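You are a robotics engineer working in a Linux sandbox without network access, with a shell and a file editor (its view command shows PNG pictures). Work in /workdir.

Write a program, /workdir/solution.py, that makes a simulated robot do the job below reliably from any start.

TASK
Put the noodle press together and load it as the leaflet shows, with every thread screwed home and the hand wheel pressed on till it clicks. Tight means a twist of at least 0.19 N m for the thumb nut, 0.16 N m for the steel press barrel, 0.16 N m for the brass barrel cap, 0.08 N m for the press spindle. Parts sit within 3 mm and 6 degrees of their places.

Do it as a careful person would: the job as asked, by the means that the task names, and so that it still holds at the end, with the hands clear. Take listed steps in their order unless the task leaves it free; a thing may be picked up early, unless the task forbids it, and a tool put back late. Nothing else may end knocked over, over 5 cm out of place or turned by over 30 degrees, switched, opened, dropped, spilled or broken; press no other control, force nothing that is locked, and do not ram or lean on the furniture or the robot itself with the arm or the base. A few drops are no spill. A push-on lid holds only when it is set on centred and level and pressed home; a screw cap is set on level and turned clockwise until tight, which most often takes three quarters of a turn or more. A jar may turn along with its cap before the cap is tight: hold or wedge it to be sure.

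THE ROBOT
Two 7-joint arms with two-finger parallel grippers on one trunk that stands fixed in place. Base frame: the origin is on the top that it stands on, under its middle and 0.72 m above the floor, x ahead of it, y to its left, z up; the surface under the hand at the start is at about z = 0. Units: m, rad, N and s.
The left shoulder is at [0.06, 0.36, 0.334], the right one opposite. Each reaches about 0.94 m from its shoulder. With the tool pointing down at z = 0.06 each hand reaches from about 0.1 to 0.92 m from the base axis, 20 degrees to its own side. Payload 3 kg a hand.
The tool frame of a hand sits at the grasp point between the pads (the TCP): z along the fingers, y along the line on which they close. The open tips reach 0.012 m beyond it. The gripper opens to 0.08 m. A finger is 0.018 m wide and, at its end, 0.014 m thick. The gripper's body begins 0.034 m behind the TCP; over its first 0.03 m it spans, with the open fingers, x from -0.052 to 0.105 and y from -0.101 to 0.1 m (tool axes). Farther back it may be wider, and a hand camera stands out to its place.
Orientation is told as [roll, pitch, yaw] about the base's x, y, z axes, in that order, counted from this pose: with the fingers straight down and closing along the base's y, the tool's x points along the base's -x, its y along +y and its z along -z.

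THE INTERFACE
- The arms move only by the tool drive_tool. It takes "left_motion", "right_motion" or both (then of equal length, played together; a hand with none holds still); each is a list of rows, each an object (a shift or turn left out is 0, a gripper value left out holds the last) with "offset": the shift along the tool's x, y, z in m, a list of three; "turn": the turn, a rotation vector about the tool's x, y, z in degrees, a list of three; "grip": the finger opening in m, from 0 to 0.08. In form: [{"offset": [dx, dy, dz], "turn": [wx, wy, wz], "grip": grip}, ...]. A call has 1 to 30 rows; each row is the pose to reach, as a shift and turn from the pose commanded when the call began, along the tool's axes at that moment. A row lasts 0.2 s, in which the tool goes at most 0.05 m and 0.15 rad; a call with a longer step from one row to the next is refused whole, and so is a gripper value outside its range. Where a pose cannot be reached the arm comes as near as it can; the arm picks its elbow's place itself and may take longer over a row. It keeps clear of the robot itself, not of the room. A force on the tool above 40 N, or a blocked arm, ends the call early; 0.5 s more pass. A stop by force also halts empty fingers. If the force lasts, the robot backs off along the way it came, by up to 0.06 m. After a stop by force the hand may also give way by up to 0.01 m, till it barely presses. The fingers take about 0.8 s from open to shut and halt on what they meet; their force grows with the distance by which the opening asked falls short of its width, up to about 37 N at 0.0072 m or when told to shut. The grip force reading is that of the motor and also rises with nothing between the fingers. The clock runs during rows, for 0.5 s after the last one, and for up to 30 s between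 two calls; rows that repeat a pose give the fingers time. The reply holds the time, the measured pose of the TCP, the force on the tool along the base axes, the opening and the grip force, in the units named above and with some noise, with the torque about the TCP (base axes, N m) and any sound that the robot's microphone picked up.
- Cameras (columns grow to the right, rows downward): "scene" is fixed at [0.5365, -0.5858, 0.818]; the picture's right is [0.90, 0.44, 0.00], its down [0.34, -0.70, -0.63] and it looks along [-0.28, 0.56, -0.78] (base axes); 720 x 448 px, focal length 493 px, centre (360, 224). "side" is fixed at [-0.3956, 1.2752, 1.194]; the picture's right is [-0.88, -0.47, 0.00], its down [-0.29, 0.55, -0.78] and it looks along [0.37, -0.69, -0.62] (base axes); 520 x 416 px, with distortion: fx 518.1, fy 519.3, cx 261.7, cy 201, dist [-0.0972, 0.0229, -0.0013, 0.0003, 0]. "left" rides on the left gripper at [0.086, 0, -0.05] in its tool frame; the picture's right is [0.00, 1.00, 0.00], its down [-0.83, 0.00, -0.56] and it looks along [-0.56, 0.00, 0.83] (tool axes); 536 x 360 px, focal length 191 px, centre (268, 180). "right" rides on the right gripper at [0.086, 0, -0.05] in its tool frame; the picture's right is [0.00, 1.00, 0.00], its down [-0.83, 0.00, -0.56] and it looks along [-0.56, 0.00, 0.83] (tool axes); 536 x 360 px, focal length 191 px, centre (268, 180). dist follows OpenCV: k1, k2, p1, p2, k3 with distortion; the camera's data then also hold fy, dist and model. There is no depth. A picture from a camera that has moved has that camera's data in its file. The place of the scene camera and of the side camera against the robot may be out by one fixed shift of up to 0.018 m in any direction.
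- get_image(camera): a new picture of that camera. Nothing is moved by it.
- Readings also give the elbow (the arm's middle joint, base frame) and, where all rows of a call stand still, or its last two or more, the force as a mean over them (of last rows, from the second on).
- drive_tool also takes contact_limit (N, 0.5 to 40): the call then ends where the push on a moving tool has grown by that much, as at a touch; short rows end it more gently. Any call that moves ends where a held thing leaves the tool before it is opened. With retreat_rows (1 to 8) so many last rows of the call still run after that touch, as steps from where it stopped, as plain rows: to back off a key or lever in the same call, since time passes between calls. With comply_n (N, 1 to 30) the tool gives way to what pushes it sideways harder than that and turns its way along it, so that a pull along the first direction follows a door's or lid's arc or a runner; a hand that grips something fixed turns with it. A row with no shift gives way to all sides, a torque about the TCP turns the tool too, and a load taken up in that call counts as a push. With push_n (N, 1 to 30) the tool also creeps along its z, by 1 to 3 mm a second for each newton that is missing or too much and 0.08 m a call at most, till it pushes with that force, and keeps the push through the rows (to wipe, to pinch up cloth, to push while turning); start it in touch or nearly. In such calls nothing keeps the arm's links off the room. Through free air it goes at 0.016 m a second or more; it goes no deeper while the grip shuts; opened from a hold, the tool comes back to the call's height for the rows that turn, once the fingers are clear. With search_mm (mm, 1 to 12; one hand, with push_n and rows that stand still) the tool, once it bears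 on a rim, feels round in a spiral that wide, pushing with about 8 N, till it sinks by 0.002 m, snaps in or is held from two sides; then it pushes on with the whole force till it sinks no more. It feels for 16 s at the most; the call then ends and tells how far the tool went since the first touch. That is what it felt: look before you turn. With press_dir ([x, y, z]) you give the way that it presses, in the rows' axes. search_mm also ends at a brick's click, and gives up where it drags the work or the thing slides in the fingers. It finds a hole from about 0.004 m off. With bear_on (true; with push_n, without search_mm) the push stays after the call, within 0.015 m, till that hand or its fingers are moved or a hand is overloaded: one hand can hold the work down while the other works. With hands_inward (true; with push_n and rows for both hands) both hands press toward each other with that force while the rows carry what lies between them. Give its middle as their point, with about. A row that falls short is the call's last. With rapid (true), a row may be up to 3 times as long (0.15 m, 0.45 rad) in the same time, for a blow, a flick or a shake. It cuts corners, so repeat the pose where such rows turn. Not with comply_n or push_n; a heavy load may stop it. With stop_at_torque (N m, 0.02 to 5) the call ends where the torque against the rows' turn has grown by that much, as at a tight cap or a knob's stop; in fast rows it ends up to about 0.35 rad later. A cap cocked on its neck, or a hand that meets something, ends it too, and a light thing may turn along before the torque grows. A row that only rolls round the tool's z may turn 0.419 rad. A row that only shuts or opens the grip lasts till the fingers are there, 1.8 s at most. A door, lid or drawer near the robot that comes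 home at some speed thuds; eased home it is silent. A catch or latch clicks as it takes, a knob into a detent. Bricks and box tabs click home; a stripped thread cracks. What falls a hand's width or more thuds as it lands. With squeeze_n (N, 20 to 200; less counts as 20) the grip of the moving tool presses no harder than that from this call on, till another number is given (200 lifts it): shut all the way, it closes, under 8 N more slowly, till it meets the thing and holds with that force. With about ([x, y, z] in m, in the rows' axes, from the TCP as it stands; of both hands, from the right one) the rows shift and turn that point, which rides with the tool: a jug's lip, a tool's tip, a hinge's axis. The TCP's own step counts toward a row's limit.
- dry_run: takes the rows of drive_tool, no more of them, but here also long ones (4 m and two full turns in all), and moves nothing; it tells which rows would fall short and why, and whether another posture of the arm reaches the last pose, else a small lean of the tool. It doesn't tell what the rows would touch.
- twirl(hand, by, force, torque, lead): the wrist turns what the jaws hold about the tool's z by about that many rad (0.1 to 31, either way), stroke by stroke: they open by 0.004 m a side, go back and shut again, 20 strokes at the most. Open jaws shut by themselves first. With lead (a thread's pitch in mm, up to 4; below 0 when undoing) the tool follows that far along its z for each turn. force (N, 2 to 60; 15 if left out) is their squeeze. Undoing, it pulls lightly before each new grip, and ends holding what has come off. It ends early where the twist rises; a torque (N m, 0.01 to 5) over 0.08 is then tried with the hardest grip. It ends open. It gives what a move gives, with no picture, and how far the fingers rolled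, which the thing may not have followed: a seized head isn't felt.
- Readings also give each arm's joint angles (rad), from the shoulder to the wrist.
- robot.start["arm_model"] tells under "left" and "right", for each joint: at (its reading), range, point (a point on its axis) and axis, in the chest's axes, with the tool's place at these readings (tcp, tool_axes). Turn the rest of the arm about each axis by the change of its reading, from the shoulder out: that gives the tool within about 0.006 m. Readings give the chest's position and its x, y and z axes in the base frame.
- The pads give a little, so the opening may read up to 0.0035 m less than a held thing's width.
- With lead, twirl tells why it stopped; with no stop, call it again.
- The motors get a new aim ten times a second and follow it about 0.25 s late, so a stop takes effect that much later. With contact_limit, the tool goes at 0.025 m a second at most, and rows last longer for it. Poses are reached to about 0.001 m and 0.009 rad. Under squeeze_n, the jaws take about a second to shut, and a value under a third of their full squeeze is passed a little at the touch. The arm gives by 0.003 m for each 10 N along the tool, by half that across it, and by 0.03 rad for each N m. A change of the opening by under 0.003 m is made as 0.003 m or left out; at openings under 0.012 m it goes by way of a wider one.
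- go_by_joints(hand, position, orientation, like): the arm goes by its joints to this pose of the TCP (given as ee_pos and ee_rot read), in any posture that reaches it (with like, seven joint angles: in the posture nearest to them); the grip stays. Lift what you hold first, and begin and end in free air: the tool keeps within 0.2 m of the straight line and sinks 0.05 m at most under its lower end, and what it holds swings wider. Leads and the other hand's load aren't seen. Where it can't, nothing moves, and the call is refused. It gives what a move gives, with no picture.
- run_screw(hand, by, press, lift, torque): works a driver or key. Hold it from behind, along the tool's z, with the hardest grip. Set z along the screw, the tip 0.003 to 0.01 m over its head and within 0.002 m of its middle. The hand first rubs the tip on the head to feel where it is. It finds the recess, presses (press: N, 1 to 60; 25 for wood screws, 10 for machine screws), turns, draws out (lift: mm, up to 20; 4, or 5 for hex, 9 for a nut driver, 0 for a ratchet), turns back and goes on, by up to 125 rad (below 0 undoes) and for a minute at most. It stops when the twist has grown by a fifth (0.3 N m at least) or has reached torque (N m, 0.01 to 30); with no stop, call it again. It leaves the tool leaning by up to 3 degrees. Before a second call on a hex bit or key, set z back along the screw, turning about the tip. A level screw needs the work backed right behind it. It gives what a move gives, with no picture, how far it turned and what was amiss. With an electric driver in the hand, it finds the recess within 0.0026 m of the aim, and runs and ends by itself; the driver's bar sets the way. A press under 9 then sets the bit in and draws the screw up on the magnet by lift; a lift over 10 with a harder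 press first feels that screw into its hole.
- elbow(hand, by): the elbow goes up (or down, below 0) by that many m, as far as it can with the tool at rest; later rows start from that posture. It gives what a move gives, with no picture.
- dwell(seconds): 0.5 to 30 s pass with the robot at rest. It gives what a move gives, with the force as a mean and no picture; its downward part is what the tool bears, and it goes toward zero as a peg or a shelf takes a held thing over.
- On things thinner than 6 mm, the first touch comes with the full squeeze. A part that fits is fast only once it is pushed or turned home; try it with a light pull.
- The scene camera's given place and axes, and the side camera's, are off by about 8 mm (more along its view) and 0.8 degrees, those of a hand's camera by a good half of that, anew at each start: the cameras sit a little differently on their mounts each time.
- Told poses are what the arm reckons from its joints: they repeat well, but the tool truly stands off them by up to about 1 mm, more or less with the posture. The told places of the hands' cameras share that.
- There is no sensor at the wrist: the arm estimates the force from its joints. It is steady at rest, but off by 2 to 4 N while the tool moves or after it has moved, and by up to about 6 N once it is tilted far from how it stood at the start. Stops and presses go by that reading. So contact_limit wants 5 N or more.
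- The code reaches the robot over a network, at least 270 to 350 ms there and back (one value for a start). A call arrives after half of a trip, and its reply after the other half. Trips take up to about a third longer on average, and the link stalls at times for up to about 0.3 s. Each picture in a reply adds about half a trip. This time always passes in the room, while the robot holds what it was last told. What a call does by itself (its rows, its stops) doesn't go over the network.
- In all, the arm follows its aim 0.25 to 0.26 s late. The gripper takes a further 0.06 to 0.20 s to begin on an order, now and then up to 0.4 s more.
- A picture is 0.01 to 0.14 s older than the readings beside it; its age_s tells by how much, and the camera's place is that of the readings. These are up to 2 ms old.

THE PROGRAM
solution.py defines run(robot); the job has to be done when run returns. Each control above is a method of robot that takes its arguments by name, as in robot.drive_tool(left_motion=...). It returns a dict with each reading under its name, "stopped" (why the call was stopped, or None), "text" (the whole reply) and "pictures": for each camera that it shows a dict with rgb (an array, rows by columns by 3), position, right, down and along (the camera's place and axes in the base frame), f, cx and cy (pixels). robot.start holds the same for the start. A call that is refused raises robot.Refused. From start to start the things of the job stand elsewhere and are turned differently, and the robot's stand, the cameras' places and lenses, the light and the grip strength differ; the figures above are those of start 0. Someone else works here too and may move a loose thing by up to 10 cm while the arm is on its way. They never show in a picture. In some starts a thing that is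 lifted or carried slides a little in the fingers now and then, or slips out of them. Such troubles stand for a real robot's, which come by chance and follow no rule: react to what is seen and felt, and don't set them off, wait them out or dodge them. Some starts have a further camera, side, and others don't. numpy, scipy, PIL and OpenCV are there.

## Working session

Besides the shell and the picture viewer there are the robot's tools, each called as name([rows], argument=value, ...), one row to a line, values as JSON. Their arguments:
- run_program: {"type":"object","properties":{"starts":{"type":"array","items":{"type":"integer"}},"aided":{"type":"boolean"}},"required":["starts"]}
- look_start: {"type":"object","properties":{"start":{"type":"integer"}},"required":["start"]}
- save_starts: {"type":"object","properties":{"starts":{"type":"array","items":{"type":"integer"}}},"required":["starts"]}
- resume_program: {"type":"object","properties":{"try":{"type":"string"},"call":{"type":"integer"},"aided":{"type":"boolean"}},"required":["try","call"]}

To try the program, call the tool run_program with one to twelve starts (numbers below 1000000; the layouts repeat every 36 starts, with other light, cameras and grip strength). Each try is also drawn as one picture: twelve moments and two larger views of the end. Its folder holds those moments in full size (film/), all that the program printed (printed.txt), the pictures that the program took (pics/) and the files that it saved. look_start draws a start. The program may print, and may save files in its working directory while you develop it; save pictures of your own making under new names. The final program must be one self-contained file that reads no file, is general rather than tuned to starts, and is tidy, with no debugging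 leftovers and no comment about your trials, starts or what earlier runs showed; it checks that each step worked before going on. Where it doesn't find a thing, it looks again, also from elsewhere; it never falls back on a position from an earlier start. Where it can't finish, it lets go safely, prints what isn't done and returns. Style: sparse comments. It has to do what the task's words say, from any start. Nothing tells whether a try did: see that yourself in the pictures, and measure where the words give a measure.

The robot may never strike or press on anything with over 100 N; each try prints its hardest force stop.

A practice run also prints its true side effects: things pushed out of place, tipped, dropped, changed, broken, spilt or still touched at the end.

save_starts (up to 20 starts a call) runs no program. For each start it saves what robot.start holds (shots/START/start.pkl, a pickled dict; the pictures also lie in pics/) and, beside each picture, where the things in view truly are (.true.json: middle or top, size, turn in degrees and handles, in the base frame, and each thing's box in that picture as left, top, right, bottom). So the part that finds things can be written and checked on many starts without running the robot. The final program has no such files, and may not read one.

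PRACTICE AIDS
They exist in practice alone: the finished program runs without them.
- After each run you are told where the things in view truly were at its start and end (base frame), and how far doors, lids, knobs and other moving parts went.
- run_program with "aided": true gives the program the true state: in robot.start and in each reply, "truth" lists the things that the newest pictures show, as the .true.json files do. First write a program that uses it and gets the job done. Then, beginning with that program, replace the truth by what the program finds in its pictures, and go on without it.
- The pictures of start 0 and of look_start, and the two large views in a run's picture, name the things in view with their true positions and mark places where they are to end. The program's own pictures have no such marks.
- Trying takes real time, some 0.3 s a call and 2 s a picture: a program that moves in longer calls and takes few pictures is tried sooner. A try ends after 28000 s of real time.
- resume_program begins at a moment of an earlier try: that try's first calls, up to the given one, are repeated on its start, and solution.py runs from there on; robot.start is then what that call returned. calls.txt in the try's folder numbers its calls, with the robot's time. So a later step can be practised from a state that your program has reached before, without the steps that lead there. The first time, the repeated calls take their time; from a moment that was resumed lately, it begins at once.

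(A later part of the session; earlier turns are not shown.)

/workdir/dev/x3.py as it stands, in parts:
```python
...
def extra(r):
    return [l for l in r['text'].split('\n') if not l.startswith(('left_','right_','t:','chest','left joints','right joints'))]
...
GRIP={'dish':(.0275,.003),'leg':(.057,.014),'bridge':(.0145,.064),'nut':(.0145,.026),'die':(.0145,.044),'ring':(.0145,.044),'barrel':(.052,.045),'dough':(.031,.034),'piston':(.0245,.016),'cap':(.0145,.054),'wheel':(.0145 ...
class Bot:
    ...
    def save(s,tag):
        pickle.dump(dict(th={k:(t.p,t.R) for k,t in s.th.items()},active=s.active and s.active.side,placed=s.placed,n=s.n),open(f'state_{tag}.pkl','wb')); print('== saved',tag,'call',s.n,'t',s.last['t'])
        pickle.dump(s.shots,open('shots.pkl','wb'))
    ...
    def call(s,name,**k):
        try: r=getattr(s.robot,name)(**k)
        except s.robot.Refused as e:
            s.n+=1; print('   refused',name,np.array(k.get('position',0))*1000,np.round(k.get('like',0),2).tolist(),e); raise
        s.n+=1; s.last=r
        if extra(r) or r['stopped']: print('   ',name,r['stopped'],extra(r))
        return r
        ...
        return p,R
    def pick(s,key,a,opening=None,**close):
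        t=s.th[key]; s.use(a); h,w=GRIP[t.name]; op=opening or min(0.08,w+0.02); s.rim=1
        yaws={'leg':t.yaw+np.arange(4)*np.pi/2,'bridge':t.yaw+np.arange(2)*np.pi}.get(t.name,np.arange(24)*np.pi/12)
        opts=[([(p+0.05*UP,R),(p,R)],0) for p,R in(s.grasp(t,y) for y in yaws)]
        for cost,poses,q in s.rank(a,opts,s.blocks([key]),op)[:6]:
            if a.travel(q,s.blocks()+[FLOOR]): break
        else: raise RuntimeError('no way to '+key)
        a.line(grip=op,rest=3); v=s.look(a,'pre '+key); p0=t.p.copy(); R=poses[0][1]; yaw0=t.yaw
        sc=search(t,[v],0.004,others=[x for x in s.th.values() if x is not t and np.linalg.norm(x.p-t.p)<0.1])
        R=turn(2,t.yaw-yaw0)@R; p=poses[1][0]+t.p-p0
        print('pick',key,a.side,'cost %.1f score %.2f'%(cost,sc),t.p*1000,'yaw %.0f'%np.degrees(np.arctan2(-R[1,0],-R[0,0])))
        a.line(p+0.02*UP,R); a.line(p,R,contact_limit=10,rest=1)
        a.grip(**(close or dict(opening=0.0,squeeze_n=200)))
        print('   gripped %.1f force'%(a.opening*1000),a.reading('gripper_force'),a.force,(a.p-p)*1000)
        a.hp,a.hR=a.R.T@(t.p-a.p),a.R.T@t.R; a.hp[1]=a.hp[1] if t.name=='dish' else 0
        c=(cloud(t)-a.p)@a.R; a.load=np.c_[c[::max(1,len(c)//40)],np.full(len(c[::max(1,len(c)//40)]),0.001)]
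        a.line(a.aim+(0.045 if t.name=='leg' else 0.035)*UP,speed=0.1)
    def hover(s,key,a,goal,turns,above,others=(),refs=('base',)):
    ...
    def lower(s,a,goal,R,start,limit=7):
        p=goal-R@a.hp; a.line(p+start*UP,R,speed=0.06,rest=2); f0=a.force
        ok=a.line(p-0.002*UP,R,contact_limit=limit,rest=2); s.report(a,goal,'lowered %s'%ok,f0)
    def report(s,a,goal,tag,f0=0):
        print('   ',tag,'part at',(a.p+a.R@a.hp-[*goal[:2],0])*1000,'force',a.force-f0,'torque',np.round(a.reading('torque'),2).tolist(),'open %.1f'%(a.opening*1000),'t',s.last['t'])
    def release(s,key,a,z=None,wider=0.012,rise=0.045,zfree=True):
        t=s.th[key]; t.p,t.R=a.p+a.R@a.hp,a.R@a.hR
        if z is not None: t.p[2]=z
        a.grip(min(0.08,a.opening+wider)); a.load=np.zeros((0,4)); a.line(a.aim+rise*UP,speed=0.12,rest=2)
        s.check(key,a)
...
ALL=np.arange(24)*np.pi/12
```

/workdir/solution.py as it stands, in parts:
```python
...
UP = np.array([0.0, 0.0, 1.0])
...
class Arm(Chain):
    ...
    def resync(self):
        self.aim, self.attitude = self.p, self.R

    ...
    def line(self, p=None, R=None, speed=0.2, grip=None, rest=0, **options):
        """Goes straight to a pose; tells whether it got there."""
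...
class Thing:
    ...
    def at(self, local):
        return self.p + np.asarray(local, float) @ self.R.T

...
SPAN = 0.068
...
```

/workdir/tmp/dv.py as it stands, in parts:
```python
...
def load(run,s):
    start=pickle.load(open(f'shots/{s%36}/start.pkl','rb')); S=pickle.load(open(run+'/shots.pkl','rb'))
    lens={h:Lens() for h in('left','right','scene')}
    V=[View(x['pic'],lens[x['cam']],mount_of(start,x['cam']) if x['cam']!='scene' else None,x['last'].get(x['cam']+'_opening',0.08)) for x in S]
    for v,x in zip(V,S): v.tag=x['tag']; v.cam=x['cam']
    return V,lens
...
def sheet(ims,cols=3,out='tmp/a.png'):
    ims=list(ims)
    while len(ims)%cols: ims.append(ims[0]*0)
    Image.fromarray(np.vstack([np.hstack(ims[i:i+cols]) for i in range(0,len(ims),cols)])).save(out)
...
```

View /workdir/tmp/leaf0.png

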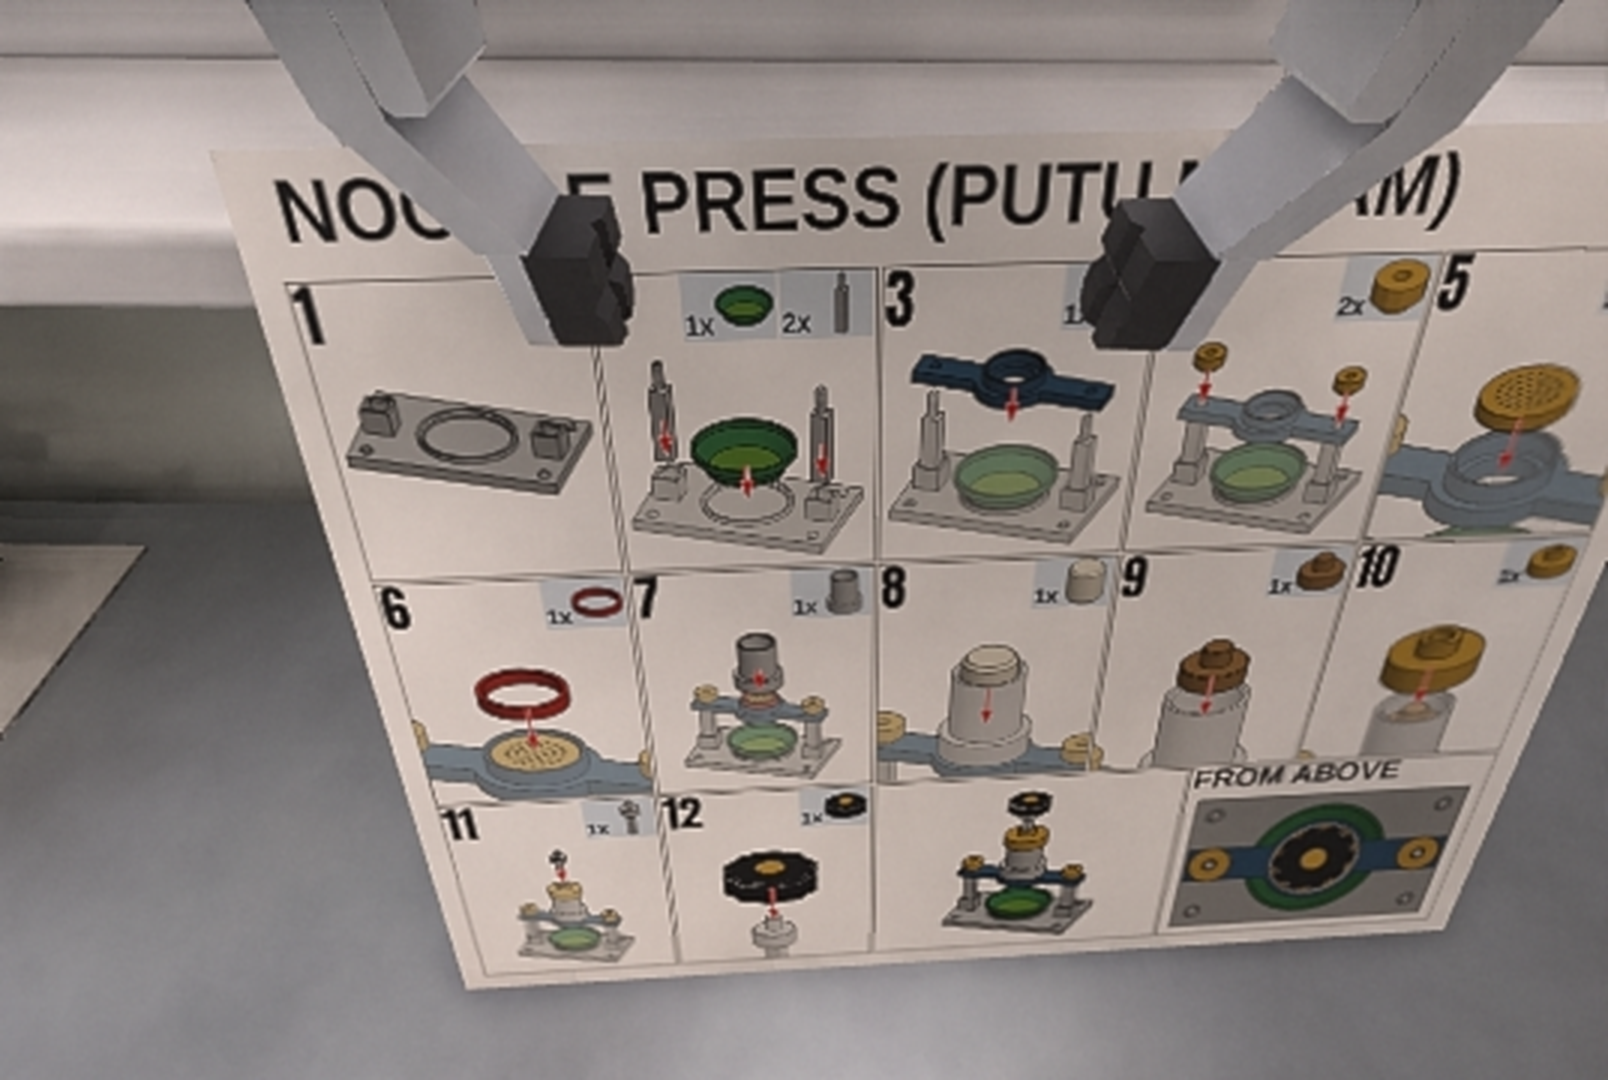

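View /workdir/start0/pics/000_scene.png

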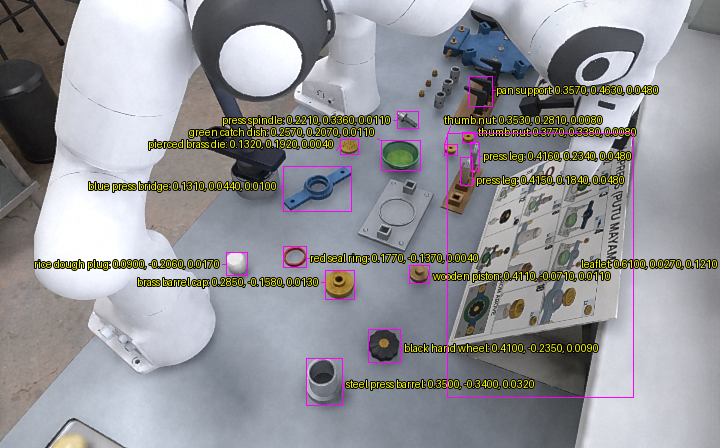

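```bash
cd /workdir && cat runs/007_start0/printed.txt | cut -c1-400; ls runs/007_start0 runs/007_start0/pics | head -80; cat shots/0/pics/000_scene.true.json | head -60
```

```text
park True
pick dish left cost 2.0 score 0.71 [257.4 207.6   0. ] yaw -120
    drive_tool None ['left hand out of reach, approached as far as the arm can: row 1 (row 1: joint 4 at its end (1 is at the shoulder); short by 0.024 m and 0.0 rad)']
    drive_tool None ['left hand out of reach, approached as far as the arm can: row 1 (row 1: joint 4 at its end (1 is at the shoulder); short by 0.02 m and 0.0 rad)']
   gripped 0.0 force 28.2 [-0.9  0.6  1.2] [-0.6 -0.3 42.7]
   held: score -0.00 shift [ 1.1 -0.2  0. ] turn [-0.  0.  0.] opening 0.0 yaw -105
   ref base score 0.55 [0.7 0.5 0. ] -0.1
    lowered True part at [-0.2  0.3  7.9] force [ 0.5 -0.3  1.4] torque [0.05, 0.1, 0.22] open 0.0 t 39.6
   after: score 0.27 [-1.5  0.9 -3.1] yaw 14.9
== saved dish call 21 t 42.5
pick leg2 left cost 1.0 score 0.37 [416.  184.6   5. ] yaw -93
   gripped 13.9 force 37.2 [ 0.2 -0.2  1.3] [-0.1 -0.1  0.4]
   held: score 0.50 shift [-1.6  0.6  0.2] turn [-0.  -0.1  0. ] opening 13.9 yaw -90
   ref base score 0.47 [-0.6  0.6  0. ] 0.7
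    lowered True part at [ 0.  -0.4  9.8] force [ 0.9 -1.3  2.3] torque [0.09, 0.28, 0.23] open 13.9 t 62.8
   after: score 0.32 [ -0.4 -69.1   8.8] yaw -90.3
== saved leg2 call 37 t 66.1
pick leg left cost 0.4 score 0.39 [416.8 233.1   5. ] yaw -90
   gripped 13.9 force 37.3 [ 0.1 -0.5  2.1] [-0.1  0.5 -0. ]
   held: score 0.53 shift [-1.   0.6 -0.2] turn [-0.   0.1  0. ] opening 13.9 yaw -90
   ref base score 0.47 [0.3 1.4 0. ] 0.1
    drive_tool stopped in row 2 (left hand): the force on the tool changed by as much as was asked; the commanded pose now lies on the row's line, as far along as the tool got ["stopped in row 2 (left hand): the force on the tool changed by as much as was asked; the commanded pose now lies on the row's line, as far along as the tool got"]
    lowered False part at [ 0.6 -1.9 12.6] force [-1.5 -2.3 -2.3] torque [0.02, 0.01, 0.14] open 13.9 t 85.8
   after: score 0.27 [ 0.1 66.1 10. ] yaw -90.3
== saved leg call 54 t 88.7
pick bridge left cost 2.5 score 0.63 [131.  44.   0.] yaw -115
   gripped 63.5 force 37.2 [ 0.2 -1.   1.7] [-0.3  0.3  0. ]
   held: score 0.47 shift [-1.3  0.7 -0.2] turn [-0.  -0.4 -0.1] opening 63.5 yaw -90
   ref base score 0.55 [0.5 0.8 0. ] 0.2
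   ref leg score 0.00 [0. 0. 0.] 0.0
   ref leg2 score 0.16 [-0.1 -2.9  0. ] -2.6
    drive_tool stopped in row 2 (left hand): the force on the tool changed by as much as was asked; the commanded pose now lies on the row's line, as far along as the tool got ["stopped in row 2 (left hand): the force on the tool changed by as much as was asked; the commanded pose now lies on the row's line, as far along as the tool got"]
    lowered False part at [ 0.3 -0.6 74.4] force [-0.5  0.3  2. ] torque [0.08, 0.12, 0.2] open 63.5 t 111.3
   after: score 0.55 [-0.3  1.2 74.5] yaw 90.0
== saved bridge call 73 t 114.2
    drive_tool None ["left hand out of reach, approached as far as the arm can: row 4 (row 4: the arm would meet the robot's body; short by 0.012 m and 0.0 rad)"]
pick nut2 left cost 2.2 score 0.70 [353.9 282.1   0. ] yaw 30
   gripped 25.8 force 36.7 [-0.6  0.   0.8] [-0.2  0.2  0.2]
   held: score 0.55 shift [ 0.3  0.5 -0.1] turn [ 0. -0. -0.] opening 25.8 yaw 45
   ref base score 0.45 [-0.1  0.3  0. ] 0.0
   ref bridge score 0.55 [0.1 0.1 0. ] -0.1
   ref leg score 0.27 [-0.   1.8  0. ] 2.4
    drive_tool stopped in row 1 (left hand): the force on the tool changed by as much as was asked; the commanded pose now lies on the row's line, as far along as the tool got ["stopped in row 1 (left hand): the force on the tool changed by as much as was asked; the commanded pose now lies on the row's line, as far along as the tool got"]
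    lowered False part at [ 0.1  0.  91.3] force [ 0.3 -0.9  1.8] torque [0.07, 0.03, 0.19] open 25.8 t 155.8
    twirl None ['fingers rolled: 6.301', 'strokes: 3']
    twirl part at [ 0.8  0.  89.8] force [ 0.5 -0.1  0.5] torque [0.04, 0.23, 0.19] open 40.9 t 175.4
    twirl None ['fingers rolled: 6.301', 'strokes: 4']
    twirl part at [-0.5 -0.4 88. ] force [ 0.2 -0.3  0.3] torque [0.16, 0.07, 0.09] open 40.9 t 204.9
    twirl None ['fingers rolled: 6.301', 'strokes: 4']
    twirl part at [ 0.2 -0.3 86.3] force [-0.7  0.   0.4] torque [-0.09, 0.04, 0.05] open 40.9 t 234.1
   after: score 0.65 [-0.5 68.5 87.5] yaw -168.1
== saved nut2 call 97 t 236.9
runs/007_start0:
calls.txt
film
film.png
pics
printed.txt
shots.pkl
solution.py
state_bridge.pkl
state_dish.pkl
state_leg.pkl
state_leg2.pkl
state_nut2.pkl

runs/007_start0/pics:
000_left.json
000_left.png
000_right.json
000_right.png
000_scene.json
000_scene.png
000_side.json
000_side.png
010_left.json
010_left.png
021_left.json
021_left.png
027_left.json
027_left.png
032_left.json
032_left.png
041_left.json
041_left.png
047_left.json
047_left.png
053_left.json
053_left.png
062_left.json
062_left.png
068_left.json
068_left.png
074_left.json
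074_left.png
085_left.json
085_left.png
091_left.json
091_left.png
102_left.json
102_left.png
112_left.json
112_left.png
123_left.json
123_left.png
{"time_s": 0.0, "things": [{"name": "press leg", "centre": [0.416, 0.234, 0.048], "size": [0.014, 0.014, 0.086], "yaw": -91.0, "tilt": 0, "foot_top_z": [0.005, 0.091], "box": [470, 142, 479, 170]}, {"name": "press leg", "centre": [0.415, 0.184, 0.048], "size": [0.014, 0.014, 0.086], "yaw": -91.0, "tilt": 0, "foot_top_z": [0.005, 0.091], "box": [460, 157, 472, 185]}, {"name": "green catch dish", "centre": [0.257, 0.207, 0.011], "size": [0.088, 0.088, 0.022], "yaw": 97.0, "tilt": 0, "foot_top_z": [0.0, 0.022], "box": [381, 140, 420, 170]}, {"name": "blue press bridge", "centre": [0.131, 0.044, 0.01], "size": [0.166, 0.064, 0.02], "yaw": 65.0, "tilt": 0, "foot_top_z": [0.0, 0.02], "box": [283, 166, 351, 211]}, {"name": "pierced brass die", "centre": [0.132, 0.192, 0.004], "size": [0.044, 0.044, 0.008], "yaw": -177.0, "tilt": 0, "foot_top_z": [0.0, 0.008], "box": [340, 139, 358, 154]}, {"name": "red seal ring", "centre": [0.177, -0.137, 0.004], "size": [0.044, 0.044, 0.008], "yaw": 112.0, "tilt": 0, "foot_top_z": [0.0, 0.008], "box": [283, 246, 306, 267]}, {"name": "rice dough plug", "centre": [0.09, -0.206, 0.017], "size": [0.034, 0.034, 0.034], "yaw": -176.0, "tilt": 0, "foot_top_z": [0.0, 0.034], "box": [226, 252, 247, 275]}, {"name": "wooden piston", "centre": [0.411, -0.071, 0.011], "size": [0.036, 0.036, 0.022], "yaw": 120.0, "tilt": 0, "foot_top_z": [0.0, 0.023], "box": [409, 265, 429, 283]}, {"name": "thumb nut", "centre": [0.377, 0.338, 0.008], "size": [0.027, 0.027, 0.015], "yaw": -34.0, "tilt": 0, "foot_top_z": [0.0, 0.015], "box": [462, 132, 474, 143]}, {"name": "thumb nut", "centre": [0.353, 0.281, 0.008], "size": [0.027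, 0.027, 0.015], "yaw": -72.0, "tilt": 0, "foot_top_z": [0.0, 0.015], "box": [444, 144, 457, 155]}, {"name": "steel press barrel", "centre": [0.35, -0.34, 0.032], "size": [0.058, 0.058, 0.064], "yaw": -34.0, "tilt": 0, "foot_top_z": [0.0, 0.064], "box": [306, 358, 342, 405]}, {"name": "brass barrel cap", "centre": [0.285, -0.158, 0.013], "size": [0.054, 0.054, 0.026], "yaw": 107.0, "tilt": 0, "foot_top_z": [0.0, 0.026], "box": [325, 270, 354, 299]}, {"name": "press spindle", "centre": [0.221, 0.336, 0.011], "size": [0.025, 0.025, 0.059], "yaw": -13.0, "tilt": 80, "foot_top_z": [-0.007, 0.029], "box": [397, 111, 418, 128]}, {"name": "black hand wheel", "centre": [0.41, -0.235, 0.009], "size": [0.054, 0.054, 0.017], "yaw": -149.0, "tilt": 0, "foot_top_z": [0.0, 0.017], "box": [368, 329, 400, 362]}, {"name": "leaflet", "centre": [0.61, 0.027, 0.121], "size": [0.42, 0.227, 0.242], "yaw": -87.0, "tilt": 0, "foot_top_z": [0.0, 0.242], "box": [447, 133, 633, 397]}, {"name": "pan support", "centre": [0.357, 0.463, 0.048], "size": [0.056, 0.008, 0.08], "yaw": 0.0, "tilt": 0, "foot_top_z": [0.008, 0.088], "box": [469, 76, 492, 106]}]}
```

```bash
cd /workdir && tail -22 runs/007_start0/calls.txt | cut -c1-260; cat > tmp/q1.py <<'E'
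exec(open('/workdir/tmp/dv.py').read())
V,lens=load('runs/007_start0',0)
lens['left'].error=np.array([.52,3.12,8.63,-.37,-.58,3.92,-4.7])/1000
print([v.tag for v in V])
ims=[cv2.resize(v.rgb.astype(np.uint8)[40:280,108:428],None,fx=1.7,fy=1.7,interpolation=cv2.INTER_CUBIC) for v in V[3:15]]
sheet(ims,3)
E
python3 tmp/q1.py
```

```text
76 125.8 s drive_tool
77 127.8 s drive_tool
78 135.9 s go_by_joints
79 138.5 s drive_tool
80 140.3 s drive_tool
81 140.6 s get_image
82 142.0 s drive_tool
83 143.9 s drive_tool
84 145.3 s drive_tool
85 146.5 s drive_tool
86 149.8 s go_by_joints
87 150.8 s drive_tool
88 152.2 s drive_tool
89 152.5 s get_image
90 154.3 s drive_tool
91 155.8 s drive_tool
92 175.4 s twirl
93 204.9 s twirl
94 234.1 s twirl
95 235.3 s drive_tool
96 236.9 s drive_tool
97 237.2 s get_image
['pre dish', 'hold dish', 'after dish', 'pre leg2', 'hold leg2', 'after leg2', 'pre leg', 'hold leg', 'after leg', 'pre bridge', 'hold bridge', 'after bridge', 'pre nut2', 'hold nut2', 'after nut2']
```

View /workdir/tmp/a.png

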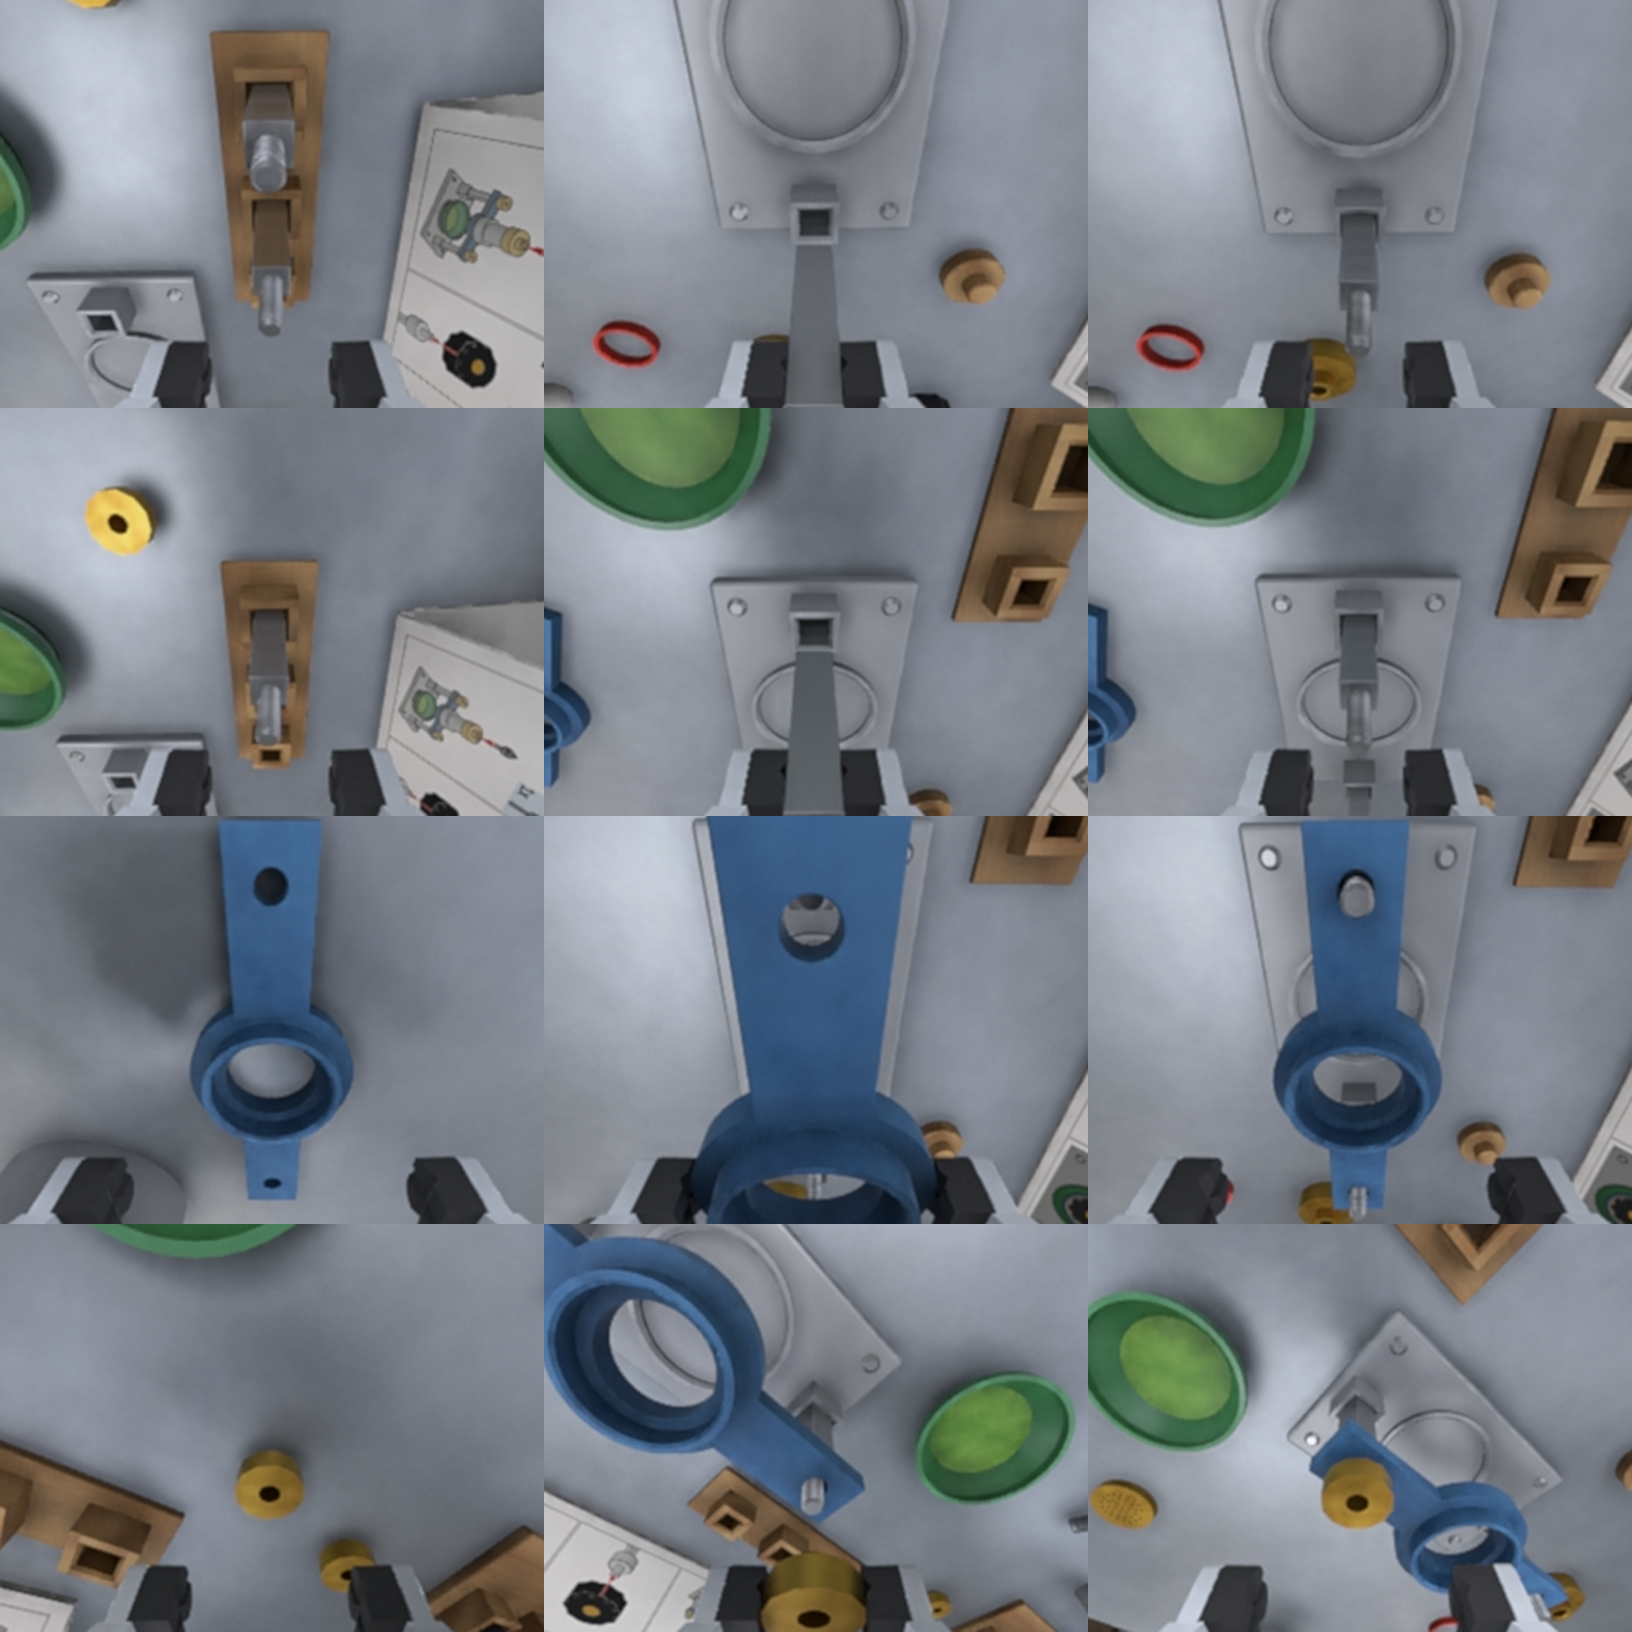

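```bash
cd /workdir && cat > dev/x4run.py <<'E'
def run(robot):
    b=Bot(robot,'/workdir/runs/007_start0/state_nut2.pkl'); L,Rr=b.arms['left'],b.arms['right']; B=b.th['base']
    k='nut2'; t=b.th[k]; g=B.at([SPAN,0,.083]); L.hp=np.array([0,0,.0145]); L.hR=L.R.T@t.R
    L.line(t.p+0.0145*UP,speed=0.05,contact_limit=8); b.report(L,g,'over nut')
    for i in range(3):
        r=b.call('twirl',hand='left',by=25,force=20,torque=0.28,lead=1.5); b.report(L,g,'twirl'); print(r['text'][-600:] if i==0 else '')
        if len(extra(r))>2 or r['stopped']: break
    L.resync(); b.release(k,L); b.save(k+'b')
    k='nut'; b.pick(k,L); g=B.at([-SPAN,0,.082]); R=b.hover(k,L,g,ALL,0.04,refs=('base','bridge')); b.lower(L,g,R,0.018,5)
    for i in range(3):
        r=b.call('twirl',hand='left',by=31,force=15,torque=0.28,lead=1.5); b.report(L,g,'twirl')
        if len(extra(r))>2 or r['stopped']: break
    L.resync(); b.release(k,L); b.save(k)
    k='die'; b.pick(k,L); g=B.at([0,0,.083]); R=b.hover(k,L,g,ALL,0.04,refs=('base','bridge')); b.lower(L,g,R,0.018,6); b.release(k,L,wider=0.006); b.save(k)
    k='ring'; b.pick(k,Rr,**dict(opening=0.0415) and {}) if 0 else None
    t=b.th[k]; GRIP['ring']=(.0145,.044)
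    b.pick2=b.pick
    b.pick(k,Rr,close=dict(opening=0.042)); g=B.at([0,0,.090]); R=b.hover(k,Rr,g,ALL,0.04,refs=('base','bridge')); b.lower(Rr,g,R,0.012,6); b.release(k,Rr,wider=0.008); b.save(k)
E
python3 - <<'E'
s=open('/workdir/dev/x3.py').read()
s=s.replace("def pick(s,key,a,opening=None,**close):","def pick(s,key,a,opening=None,close=None):")
s=s.replace("    def pick(s,key,a,opening=None,close=None):","    def pick(s,key,a,opening=None,close=None):")
open('/workdir/dev/x3.py','w').write(s)
s=open('/workdir/dev/x4run.py').read()
s=s.replace("    k='ring'; b.pick(k,Rr,**dict(opening=0.0415) and {}) if 0 else None\n    t=b.th[k]; GRIP['ring']=(.0145,.044)\n    b.pick2=b.pick\n","    k='ring'\n")
open('/workdir/dev/x4run.py','w').write(s)
E
cat dev/{kin,motion,vision,shapes,x3,x4run}.py > solution.py; python3 -c "import solution"
```

```text
(no output)
```

resume_program(try="007_start0", call=97)

```text
start 0: the program crashed; ended at 588 s after 58 calls; force stops 0; side effects: sp die is still touched; picture: runs/008_start0/film.png
truly, at the start (base frame, m): press leg middle [0.416, 0.234, 0.048], turned -91.0 degrees; press leg middle [0.415, 0.184, 0.048], turned -91.0 degrees; green catch dish middle [0.257, 0.207, 0.011], turned 97.0 degrees; blue press bridge middle [0.131, 0.044, 0.01], turned 65.0 degrees; pierced brass die middle [0.132, 0.192, 0.004], turned -177.0 degrees; red seal ring middle [0.177, -0.137, 0.004], turned 112.0 degrees; rice dough plug middle [0.09, -0.206, 0.017], turned -176.0 degrees; wooden piston middle [0.411, -0.071, 0.011], turned 120.0 degrees; thumb nut middle [0.377, 0.338, 0.008], turned -34.0 degrees; thumb nut middle [0.353, 0.281, 0.008], turned -72.0 degrees; steel press barrel middle [0.35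, -0.34, 0.032], turned -34.0 degrees; brass barrel cap middle [0.285, -0.158, 0.013], turned 107.0 degrees; press spindle middle [0.221, 0.336, 0.011], turned -13.0 degrees; black hand wheel middle [0.41, -0.235, 0.009], turned -149.0 degrees; leaflet middle [0.61, 0.027, 0.121], turned -87.0 degrees; pan support middle [0.357, 0.463, 0.048], turned 0.0 degrees
truly, at the end (base frame, m): press leg middle [0.315, 0.118, 0.053], turned -92.0 degrees; press leg middle [0.315, -0.018, 0.053], turned -93.0 degrees; green catch dish middle [0.257, 0.207, 0.011], turned 97.0 degrees; blue press bridge middle [0.315, 0.051, 0.084], turned 90.0 degrees; pierced brass die middle [0.132, 0.193, 0.069], turned -178.0 degrees; red seal ring middle [0.177, -0.137, 0.004], turned 112.0 degrees; rice dough plug middle [0.09, -0.206, 0.017], turned -176.0 degrees; wooden piston middle [0.411, -0.071, 0.011], turned 120.0 degrees; thumb nut middle [0.315, -0.018, 0.091], turned -110.0 degrees; thumb nut middle [0.315, 0.118, 0.091], turned -55.0 degrees; steel press barrel middle [0.35, -0.34, 0.032], turned -34.0 degrees; brass barrel cap middle [0.285, -0.158, 0.013], turned 107.0 degrees; press spindle middle [0.221, 0.336, 0.011], turned -13.0 degrees; black hand wheel middle [0.41, -0.235, 0.009], turned -149.0 degrees; brass jet middle [0.215, 0.455, 0.009], turned 90.0 degrees; air sleeve middle [0.27, 0.435, 0.018], turned 90.0 degrees
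] it found no way there; nothing moved
   refused go_by_joints [315.9  50.3 197.3] [0.89, -0.21, -0.01, 2.7, -0.0, 0.65, 0.88] it found no way there; nothing moved
   refused go_by_joints [107.5 -99.3 327.4] [1.47, -0.25, 0.0, 2.36, 0.0, 1.03, 0.34] it found no way there; nothing moved
   refused go_by_joints [316.1  50.3 197.3] [0.89, -0.21, -0.01, 2.7, -0.0, 0.65, -2.0] it found no way there; nothing moved
   refused go_by_joints [106.1 -99.5 327.4] [1.47, -0.25, 0.0, 2.36, 0.0, 1.03, -1.1] it found no way there; nothing moved
   refused go_by_joints [316.1  50.3 197.3] [0.89, -0.21, -0.01, 2.7, -0.0, 0.65, -2.0] it found no way there; nothing moved
   refused go_by_joints [106.1 -99.5 327.4] [1.47, -0.25, 0.0, 2.36, 0.0, 1.03, -1.1] it found no way there; nothing moved
   refused go_by_joints [316.1  50.4 197.3] [0.87, -0.21, 0.01, 2.7, 0.0, 0.65, -1.22] it found no way there; nothing moved
   refused go_by_joints [126.6 -96.9 327.4] [1.43, -0.25, 0.0, 2.36, 0.0, 1.03, -0.71] it found no way there; nothing moved
   refused go_by_joints [316.1  50.4 197.3] [0.87, -0.21, 0.01, 2.7, 0.0, 0.65, -1.22] it found no way there; nothing moved
   refused go_by_joints [126.6 -96.9 327.4] [1.43, -0.25, 0.0, 2.36, 0.0, 1.03, -0.71] it found no way there; nothing moved
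   refused go_by_joints [316.1  50.2 197.3] [0.91, -0.21, -0.03, 2.7, -0.01, 0.65, -2.78] it found no way there; nothing moved
   refused go_by_joints [  86.1 -101.   327.4] [1.51, -0.25, 0.0, 2.36, 0.0, 1.03, -1.49] it found no way there; nothing moved
   refused go_by_joints [316.1  50.2 197.3] [0.91, -0.21, -0.03, 2.7, -0.01, 0.65, -2.78] it found no way there; nothing moved
   refused go_by_joints [  86.1 -101.   327.4] [1.51, -0.25, 0.0, 2.36, 0.0, 1.03, -1.49] it found no way there; nothing moved
Traceback (most recent call last):
  File "solution.py", line 733, in run
    k='die'; b.pick(k,L); g=B.at([0,0,.083]); R=b.hover(k,L,g,ALL,0.04,refs=('base','bridge')); b.lower(L,g,R,0.018,6); b.release(k,L,wider=0.006); b.save(k)
                                                ~~~~~~~^^^^^^^^^^^^^^^^^^^^^^^^^^^^^^^^^^^^^^^
  File "solution.py", line 691, in hover
    else: raise RuntimeError('no way with '+key)
          ^^^^^^^^^^^^^^^^^^^^^^^^^^^^^^^^^^^^^^
RuntimeError: no way with die
```

```bash
cd /workdir; head -60 runs/008_start0/printed.txt | cut -c1-330; tail -62 runs/008_start0/calls.txt | head -50 | tr '\n' ';'
```

```text
    over nut part at [-0.4  0.8 87.6] force [-0.4 -0.7  1.4] torque [0.08, 0.14, 0.32] open 52.8 t 240.0
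    twirl None ['fingers rolled: 17.279', 'strokes: 7']
    twirl part at [-0.4 -0.6 84.2] force [-0.7 -0.9  0.9] torque [0.15, 0.0, 0.06] open 40.9 t 304.2
t_gripper_force: 0.1
left_joint angles: [0.52, -0.017, 0.246, 2.882, 0.061, 0.267, -3.283]
left_elbow: [0.1139, 0.306, 0.6511]
right_ee_pos: [0.2505, -0.6792, 0.3503]
right_ee_rot: [0.0, -0.002, -0.595]
right_wrist_force: [0.5, 0.2, 0.8]
right_mean force: [0.54, 0.22, 0.83]
right_torque: [-0.02, 0.1, -0.02]
right_opening: 0.08
right_gripper_force: 0.1
right_joint angles: [-1.002, -0.564, -0.028, 2.573, -0.016, 1.131, -0.424]
right_elbow: [0.005, -0.2771, 0.645]
chest position: [0.0, 0.0002, 0.334]
chest axes: [[1.0, 0.0, 0.0], [0.0, 1.0, 0.0], [0.0, 0.0, 1.0]]
fingers rolled: 17.279
strokes: 7
    twirl the twist at the wrist rose to the torque asked for ['fingers rolled: 4.398', 'strokes: 4', 'stopped: the twist at the wrist rose to the torque asked for']
    twirl part at [-0.8 -0.7 83.8] force [-0.3 -0.1  0.3] torque [0.06, 0.13, 0.15] open 40.6 t 342.1

   after: score 0.60 [-0.7 68.  83.3] yaw -160.6
== saved nut2b call 103 t 344.9
pick nut left cost 1.8 score 0.71 [378.5 338.8   0. ] yaw 90
   gripped 26.1 force 37.1 [-1.1 -0.8  1.8] [ 0.   0.1 -0.4]
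   held: score 0.54 shift [ 1.1  0.5 -0.1] turn [-0.  -0.1 -0. ] opening 26.1 yaw 15
   ref base score 0.48 [-0.2  0.5  0. ] 0.0
   ref bridge score 0.55 [1.  0.2 0. ] 0.3
    drive_tool stopped in row 1 (left hand): the force on the tool changed by as much as was asked; the commanded pose now lies on the row's line, as far along as the tool got ["stopped in row 1 (left hand): the force on the tool changed by as much as was asked; the commanded pose now lies on the row's line, as far along as the 
    lowered False part at [ 0.4  0.  91.7] force [0.  1.3 0.6] torque [-0.09, 0.17, 0.21] open 26.1 t 368.7
    twirl None ['fingers rolled: 20.944', 'strokes: 7']
    twirl part at [-1.4 -0.8 88.2] force [-0.9  0.   0. ] torque [0.03, 0.06, 0.21] open 41.5 t 434.5
    twirl None ['fingers rolled: 15.708', 'strokes: 6']
    twirl part at [-0.3 -1.  86.4] force [0.1 0.6 0.8] torque [-0.02, 0.25, 0.08] open 41.2 t 496.6
    twirl the twist at the wrist rose to the torque asked for ['fingers rolled: 10.385', 'strokes: 6', 'stopped: the twist at the wrist rose to the torque asked for']
    twirl part at [ 1.1 -0.6 88.2] force [ 0.7 -0.2 -0.5] torque [0.08, 0.29, 0.22] open 40.9 t 559.3
   after: score 0.58 [  0.1 -67.3  84.1] yaw 109.6
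== saved nut call 123 t 562.1
pick die left cost 2.6 score 0.76 [133.1 193.1   0. ] yaw 135
   gripped 42.3 force 36.8 [0.8 0.  2.4] [ 0.1 -0.1 -0.2]
   refused go_by_joints [315.9  50.4 167.3] [0.88, -0.13, 0.0, 2.72, 0.0, 0.55, -0.17] it found no way there; nothing moved
   refused go_by_joints [315.9  50.4 197.3] [0.88, -0.21, 0.0, 2.7, 0.0, 0.65, -0.17] it found no way there; nothing moved
   refused go_by_joints [116.9 -98.2 327.4] [1.45, -0.25, 0.0, 2.36, 0.0, 1.03, -0.18] it found no way there; nothing moved
   refused go_by_joints [316.1  50.2 197.3] [0.88, -0.21, 0.0, 2.7, 0.0, 0.65, -3.05] it found no way there; nothing moved
   refused go_by_joints [117.9 -98.1 327.4] [1.45, -0.25, 0.0, 2.36, 0.0, 1.03, -1.62] it found no way there; nothing moved
   refused go_by_joints [316.1  50.2 197.3] [0.88, -0.21, 0.0, 2.7, 0.0, 0.65, -3.05] it found no way there; nothing moved
   refused go_by_joints [117.9 -98.1 327.4] [1.45, -0.25, 0.0, 2.36, 0.0, 1.03, -1.62] it found no way there; nothing moved
   refused go_by_joints [315.9  50.3 197.3] [0.89, -0.21, -0.01, 2.7, -0.0, 0.65, 0.88] it found no way there; nothing moved
   refused go_by_joints [107.5 -99.3 327.4] [1.47, -0.25, 0.0, 2.36, 0.0, 1.03, 0.34] it found no way there; nothing moved
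   refused go_by_joints [315.9  50.3 197.3] [0.89, -0.21, -0.01, 2.7, -0.0, 0.65, 0.88] it found no way there; nothing moved
   refused go_by_joints [107.5 -99.3 327.4] [1.47, -0.25, 0.0, 2.36, 0.0, 1.03, 0.34] it found no way there; nothing moved
   refused go_by_joints [316.1  50.3 197.3] [0.89, -0.21, -0.01, 2.7, -0.0, 0.65, -2.0] it found no way there; nothing moved
   refused go_by_joints [106.1 -99.5 327.4] [1.47, -0.25, 0.0, 2.36, 0.0, 1.03, -1.1] it found no way there; nothing moved
   refused go_by_joints [316.1  50.3 197.3] [0.89, -0.21, -0.01, 2.7, -0.0, 0.65, -2.0] it found no way there; nothing moved
   refused go_by_joints [106.1 -99.5 327.4] [1.47, -0.25, 0.0, 2.36, 0.0, 1.03, -1.1] it found no way there; nothing moved
   refused go_by_joints [316.1  50.4 197.3] [0.87, -0.21, 0.01, 2.7, 0.0, 0.65, -1.22] it found no way there; nothing moved
   refused go_by_joints [126.6 -96.9 327.4] [1.43, -0.25, 0.0, 2.36, 0.0, 1.03, -0.71] it found no way there; nothing moved
   refused go_by_joints [316.1  50.4 197.3] [0.87, -0.21, 0.01, 2.7, 0.0, 0.65, -1.22] it found no way there; nothing moved
   refused go_by_joints [126.6 -96.9 327.4] [1.43, -0.25, 0.0, 2.36, 0.0, 1.03, -0.71] it found no way there; nothing moved
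71 112.6 s drive_tool;72 114.2 s drive_tool;73 114.5 s get_image;74 118.5 s go_by_joints;75 123.7 s go_by_joints;76 125.8 s drive_tool;77 127.8 s drive_tool;78 135.9 s go_by_joints;79 138.5 s drive_tool;80 140.3 s drive_tool;81 140.6 s get_image;82 142.0 s drive_tool;83 143.9 s drive_tool;84 145.3 s drive_tool;85 146.5 s drive_tool;86 149.8 s go_by_joints;87 150.8 s drive_tool;88 152.2 s drive_tool;89 152.5 s get_image;90 154.3 s drive_tool;91 155.8 s drive_tool;92 175.4 s twirl;93 204.9 s twirl;94 234.1 s twirl;95 235.3 s drive_tool;96 236.9 s drive_tool;97 237.2 s get_image;98 240.0 s drive_tool;99 304.2 s twirl;100 342.1 s twirl;101 343.3 s drive_tool;102 344.9 s drive_tool;103 345.2 s get_image;104 350.9 s go_by_joints;105 352.0 s drive_tool;106 353.8 s drive_tool;107 354.1 s get_image;108 355.3 s drive_tool;109 357.1 s drive_tool;110 359.0 s drive_tool;111 360.2 s drive_tool;112 362.4 s go_by_joints;113 363.6 s drive_tool;114 365.1 s drive_tool;115 365.4 s get_image;116 367.2 s drive_tool;117 368.7 s drive_tool;118 434.5 s twirl;119 496.6 s twirl;120 559.3 s twirl;
```

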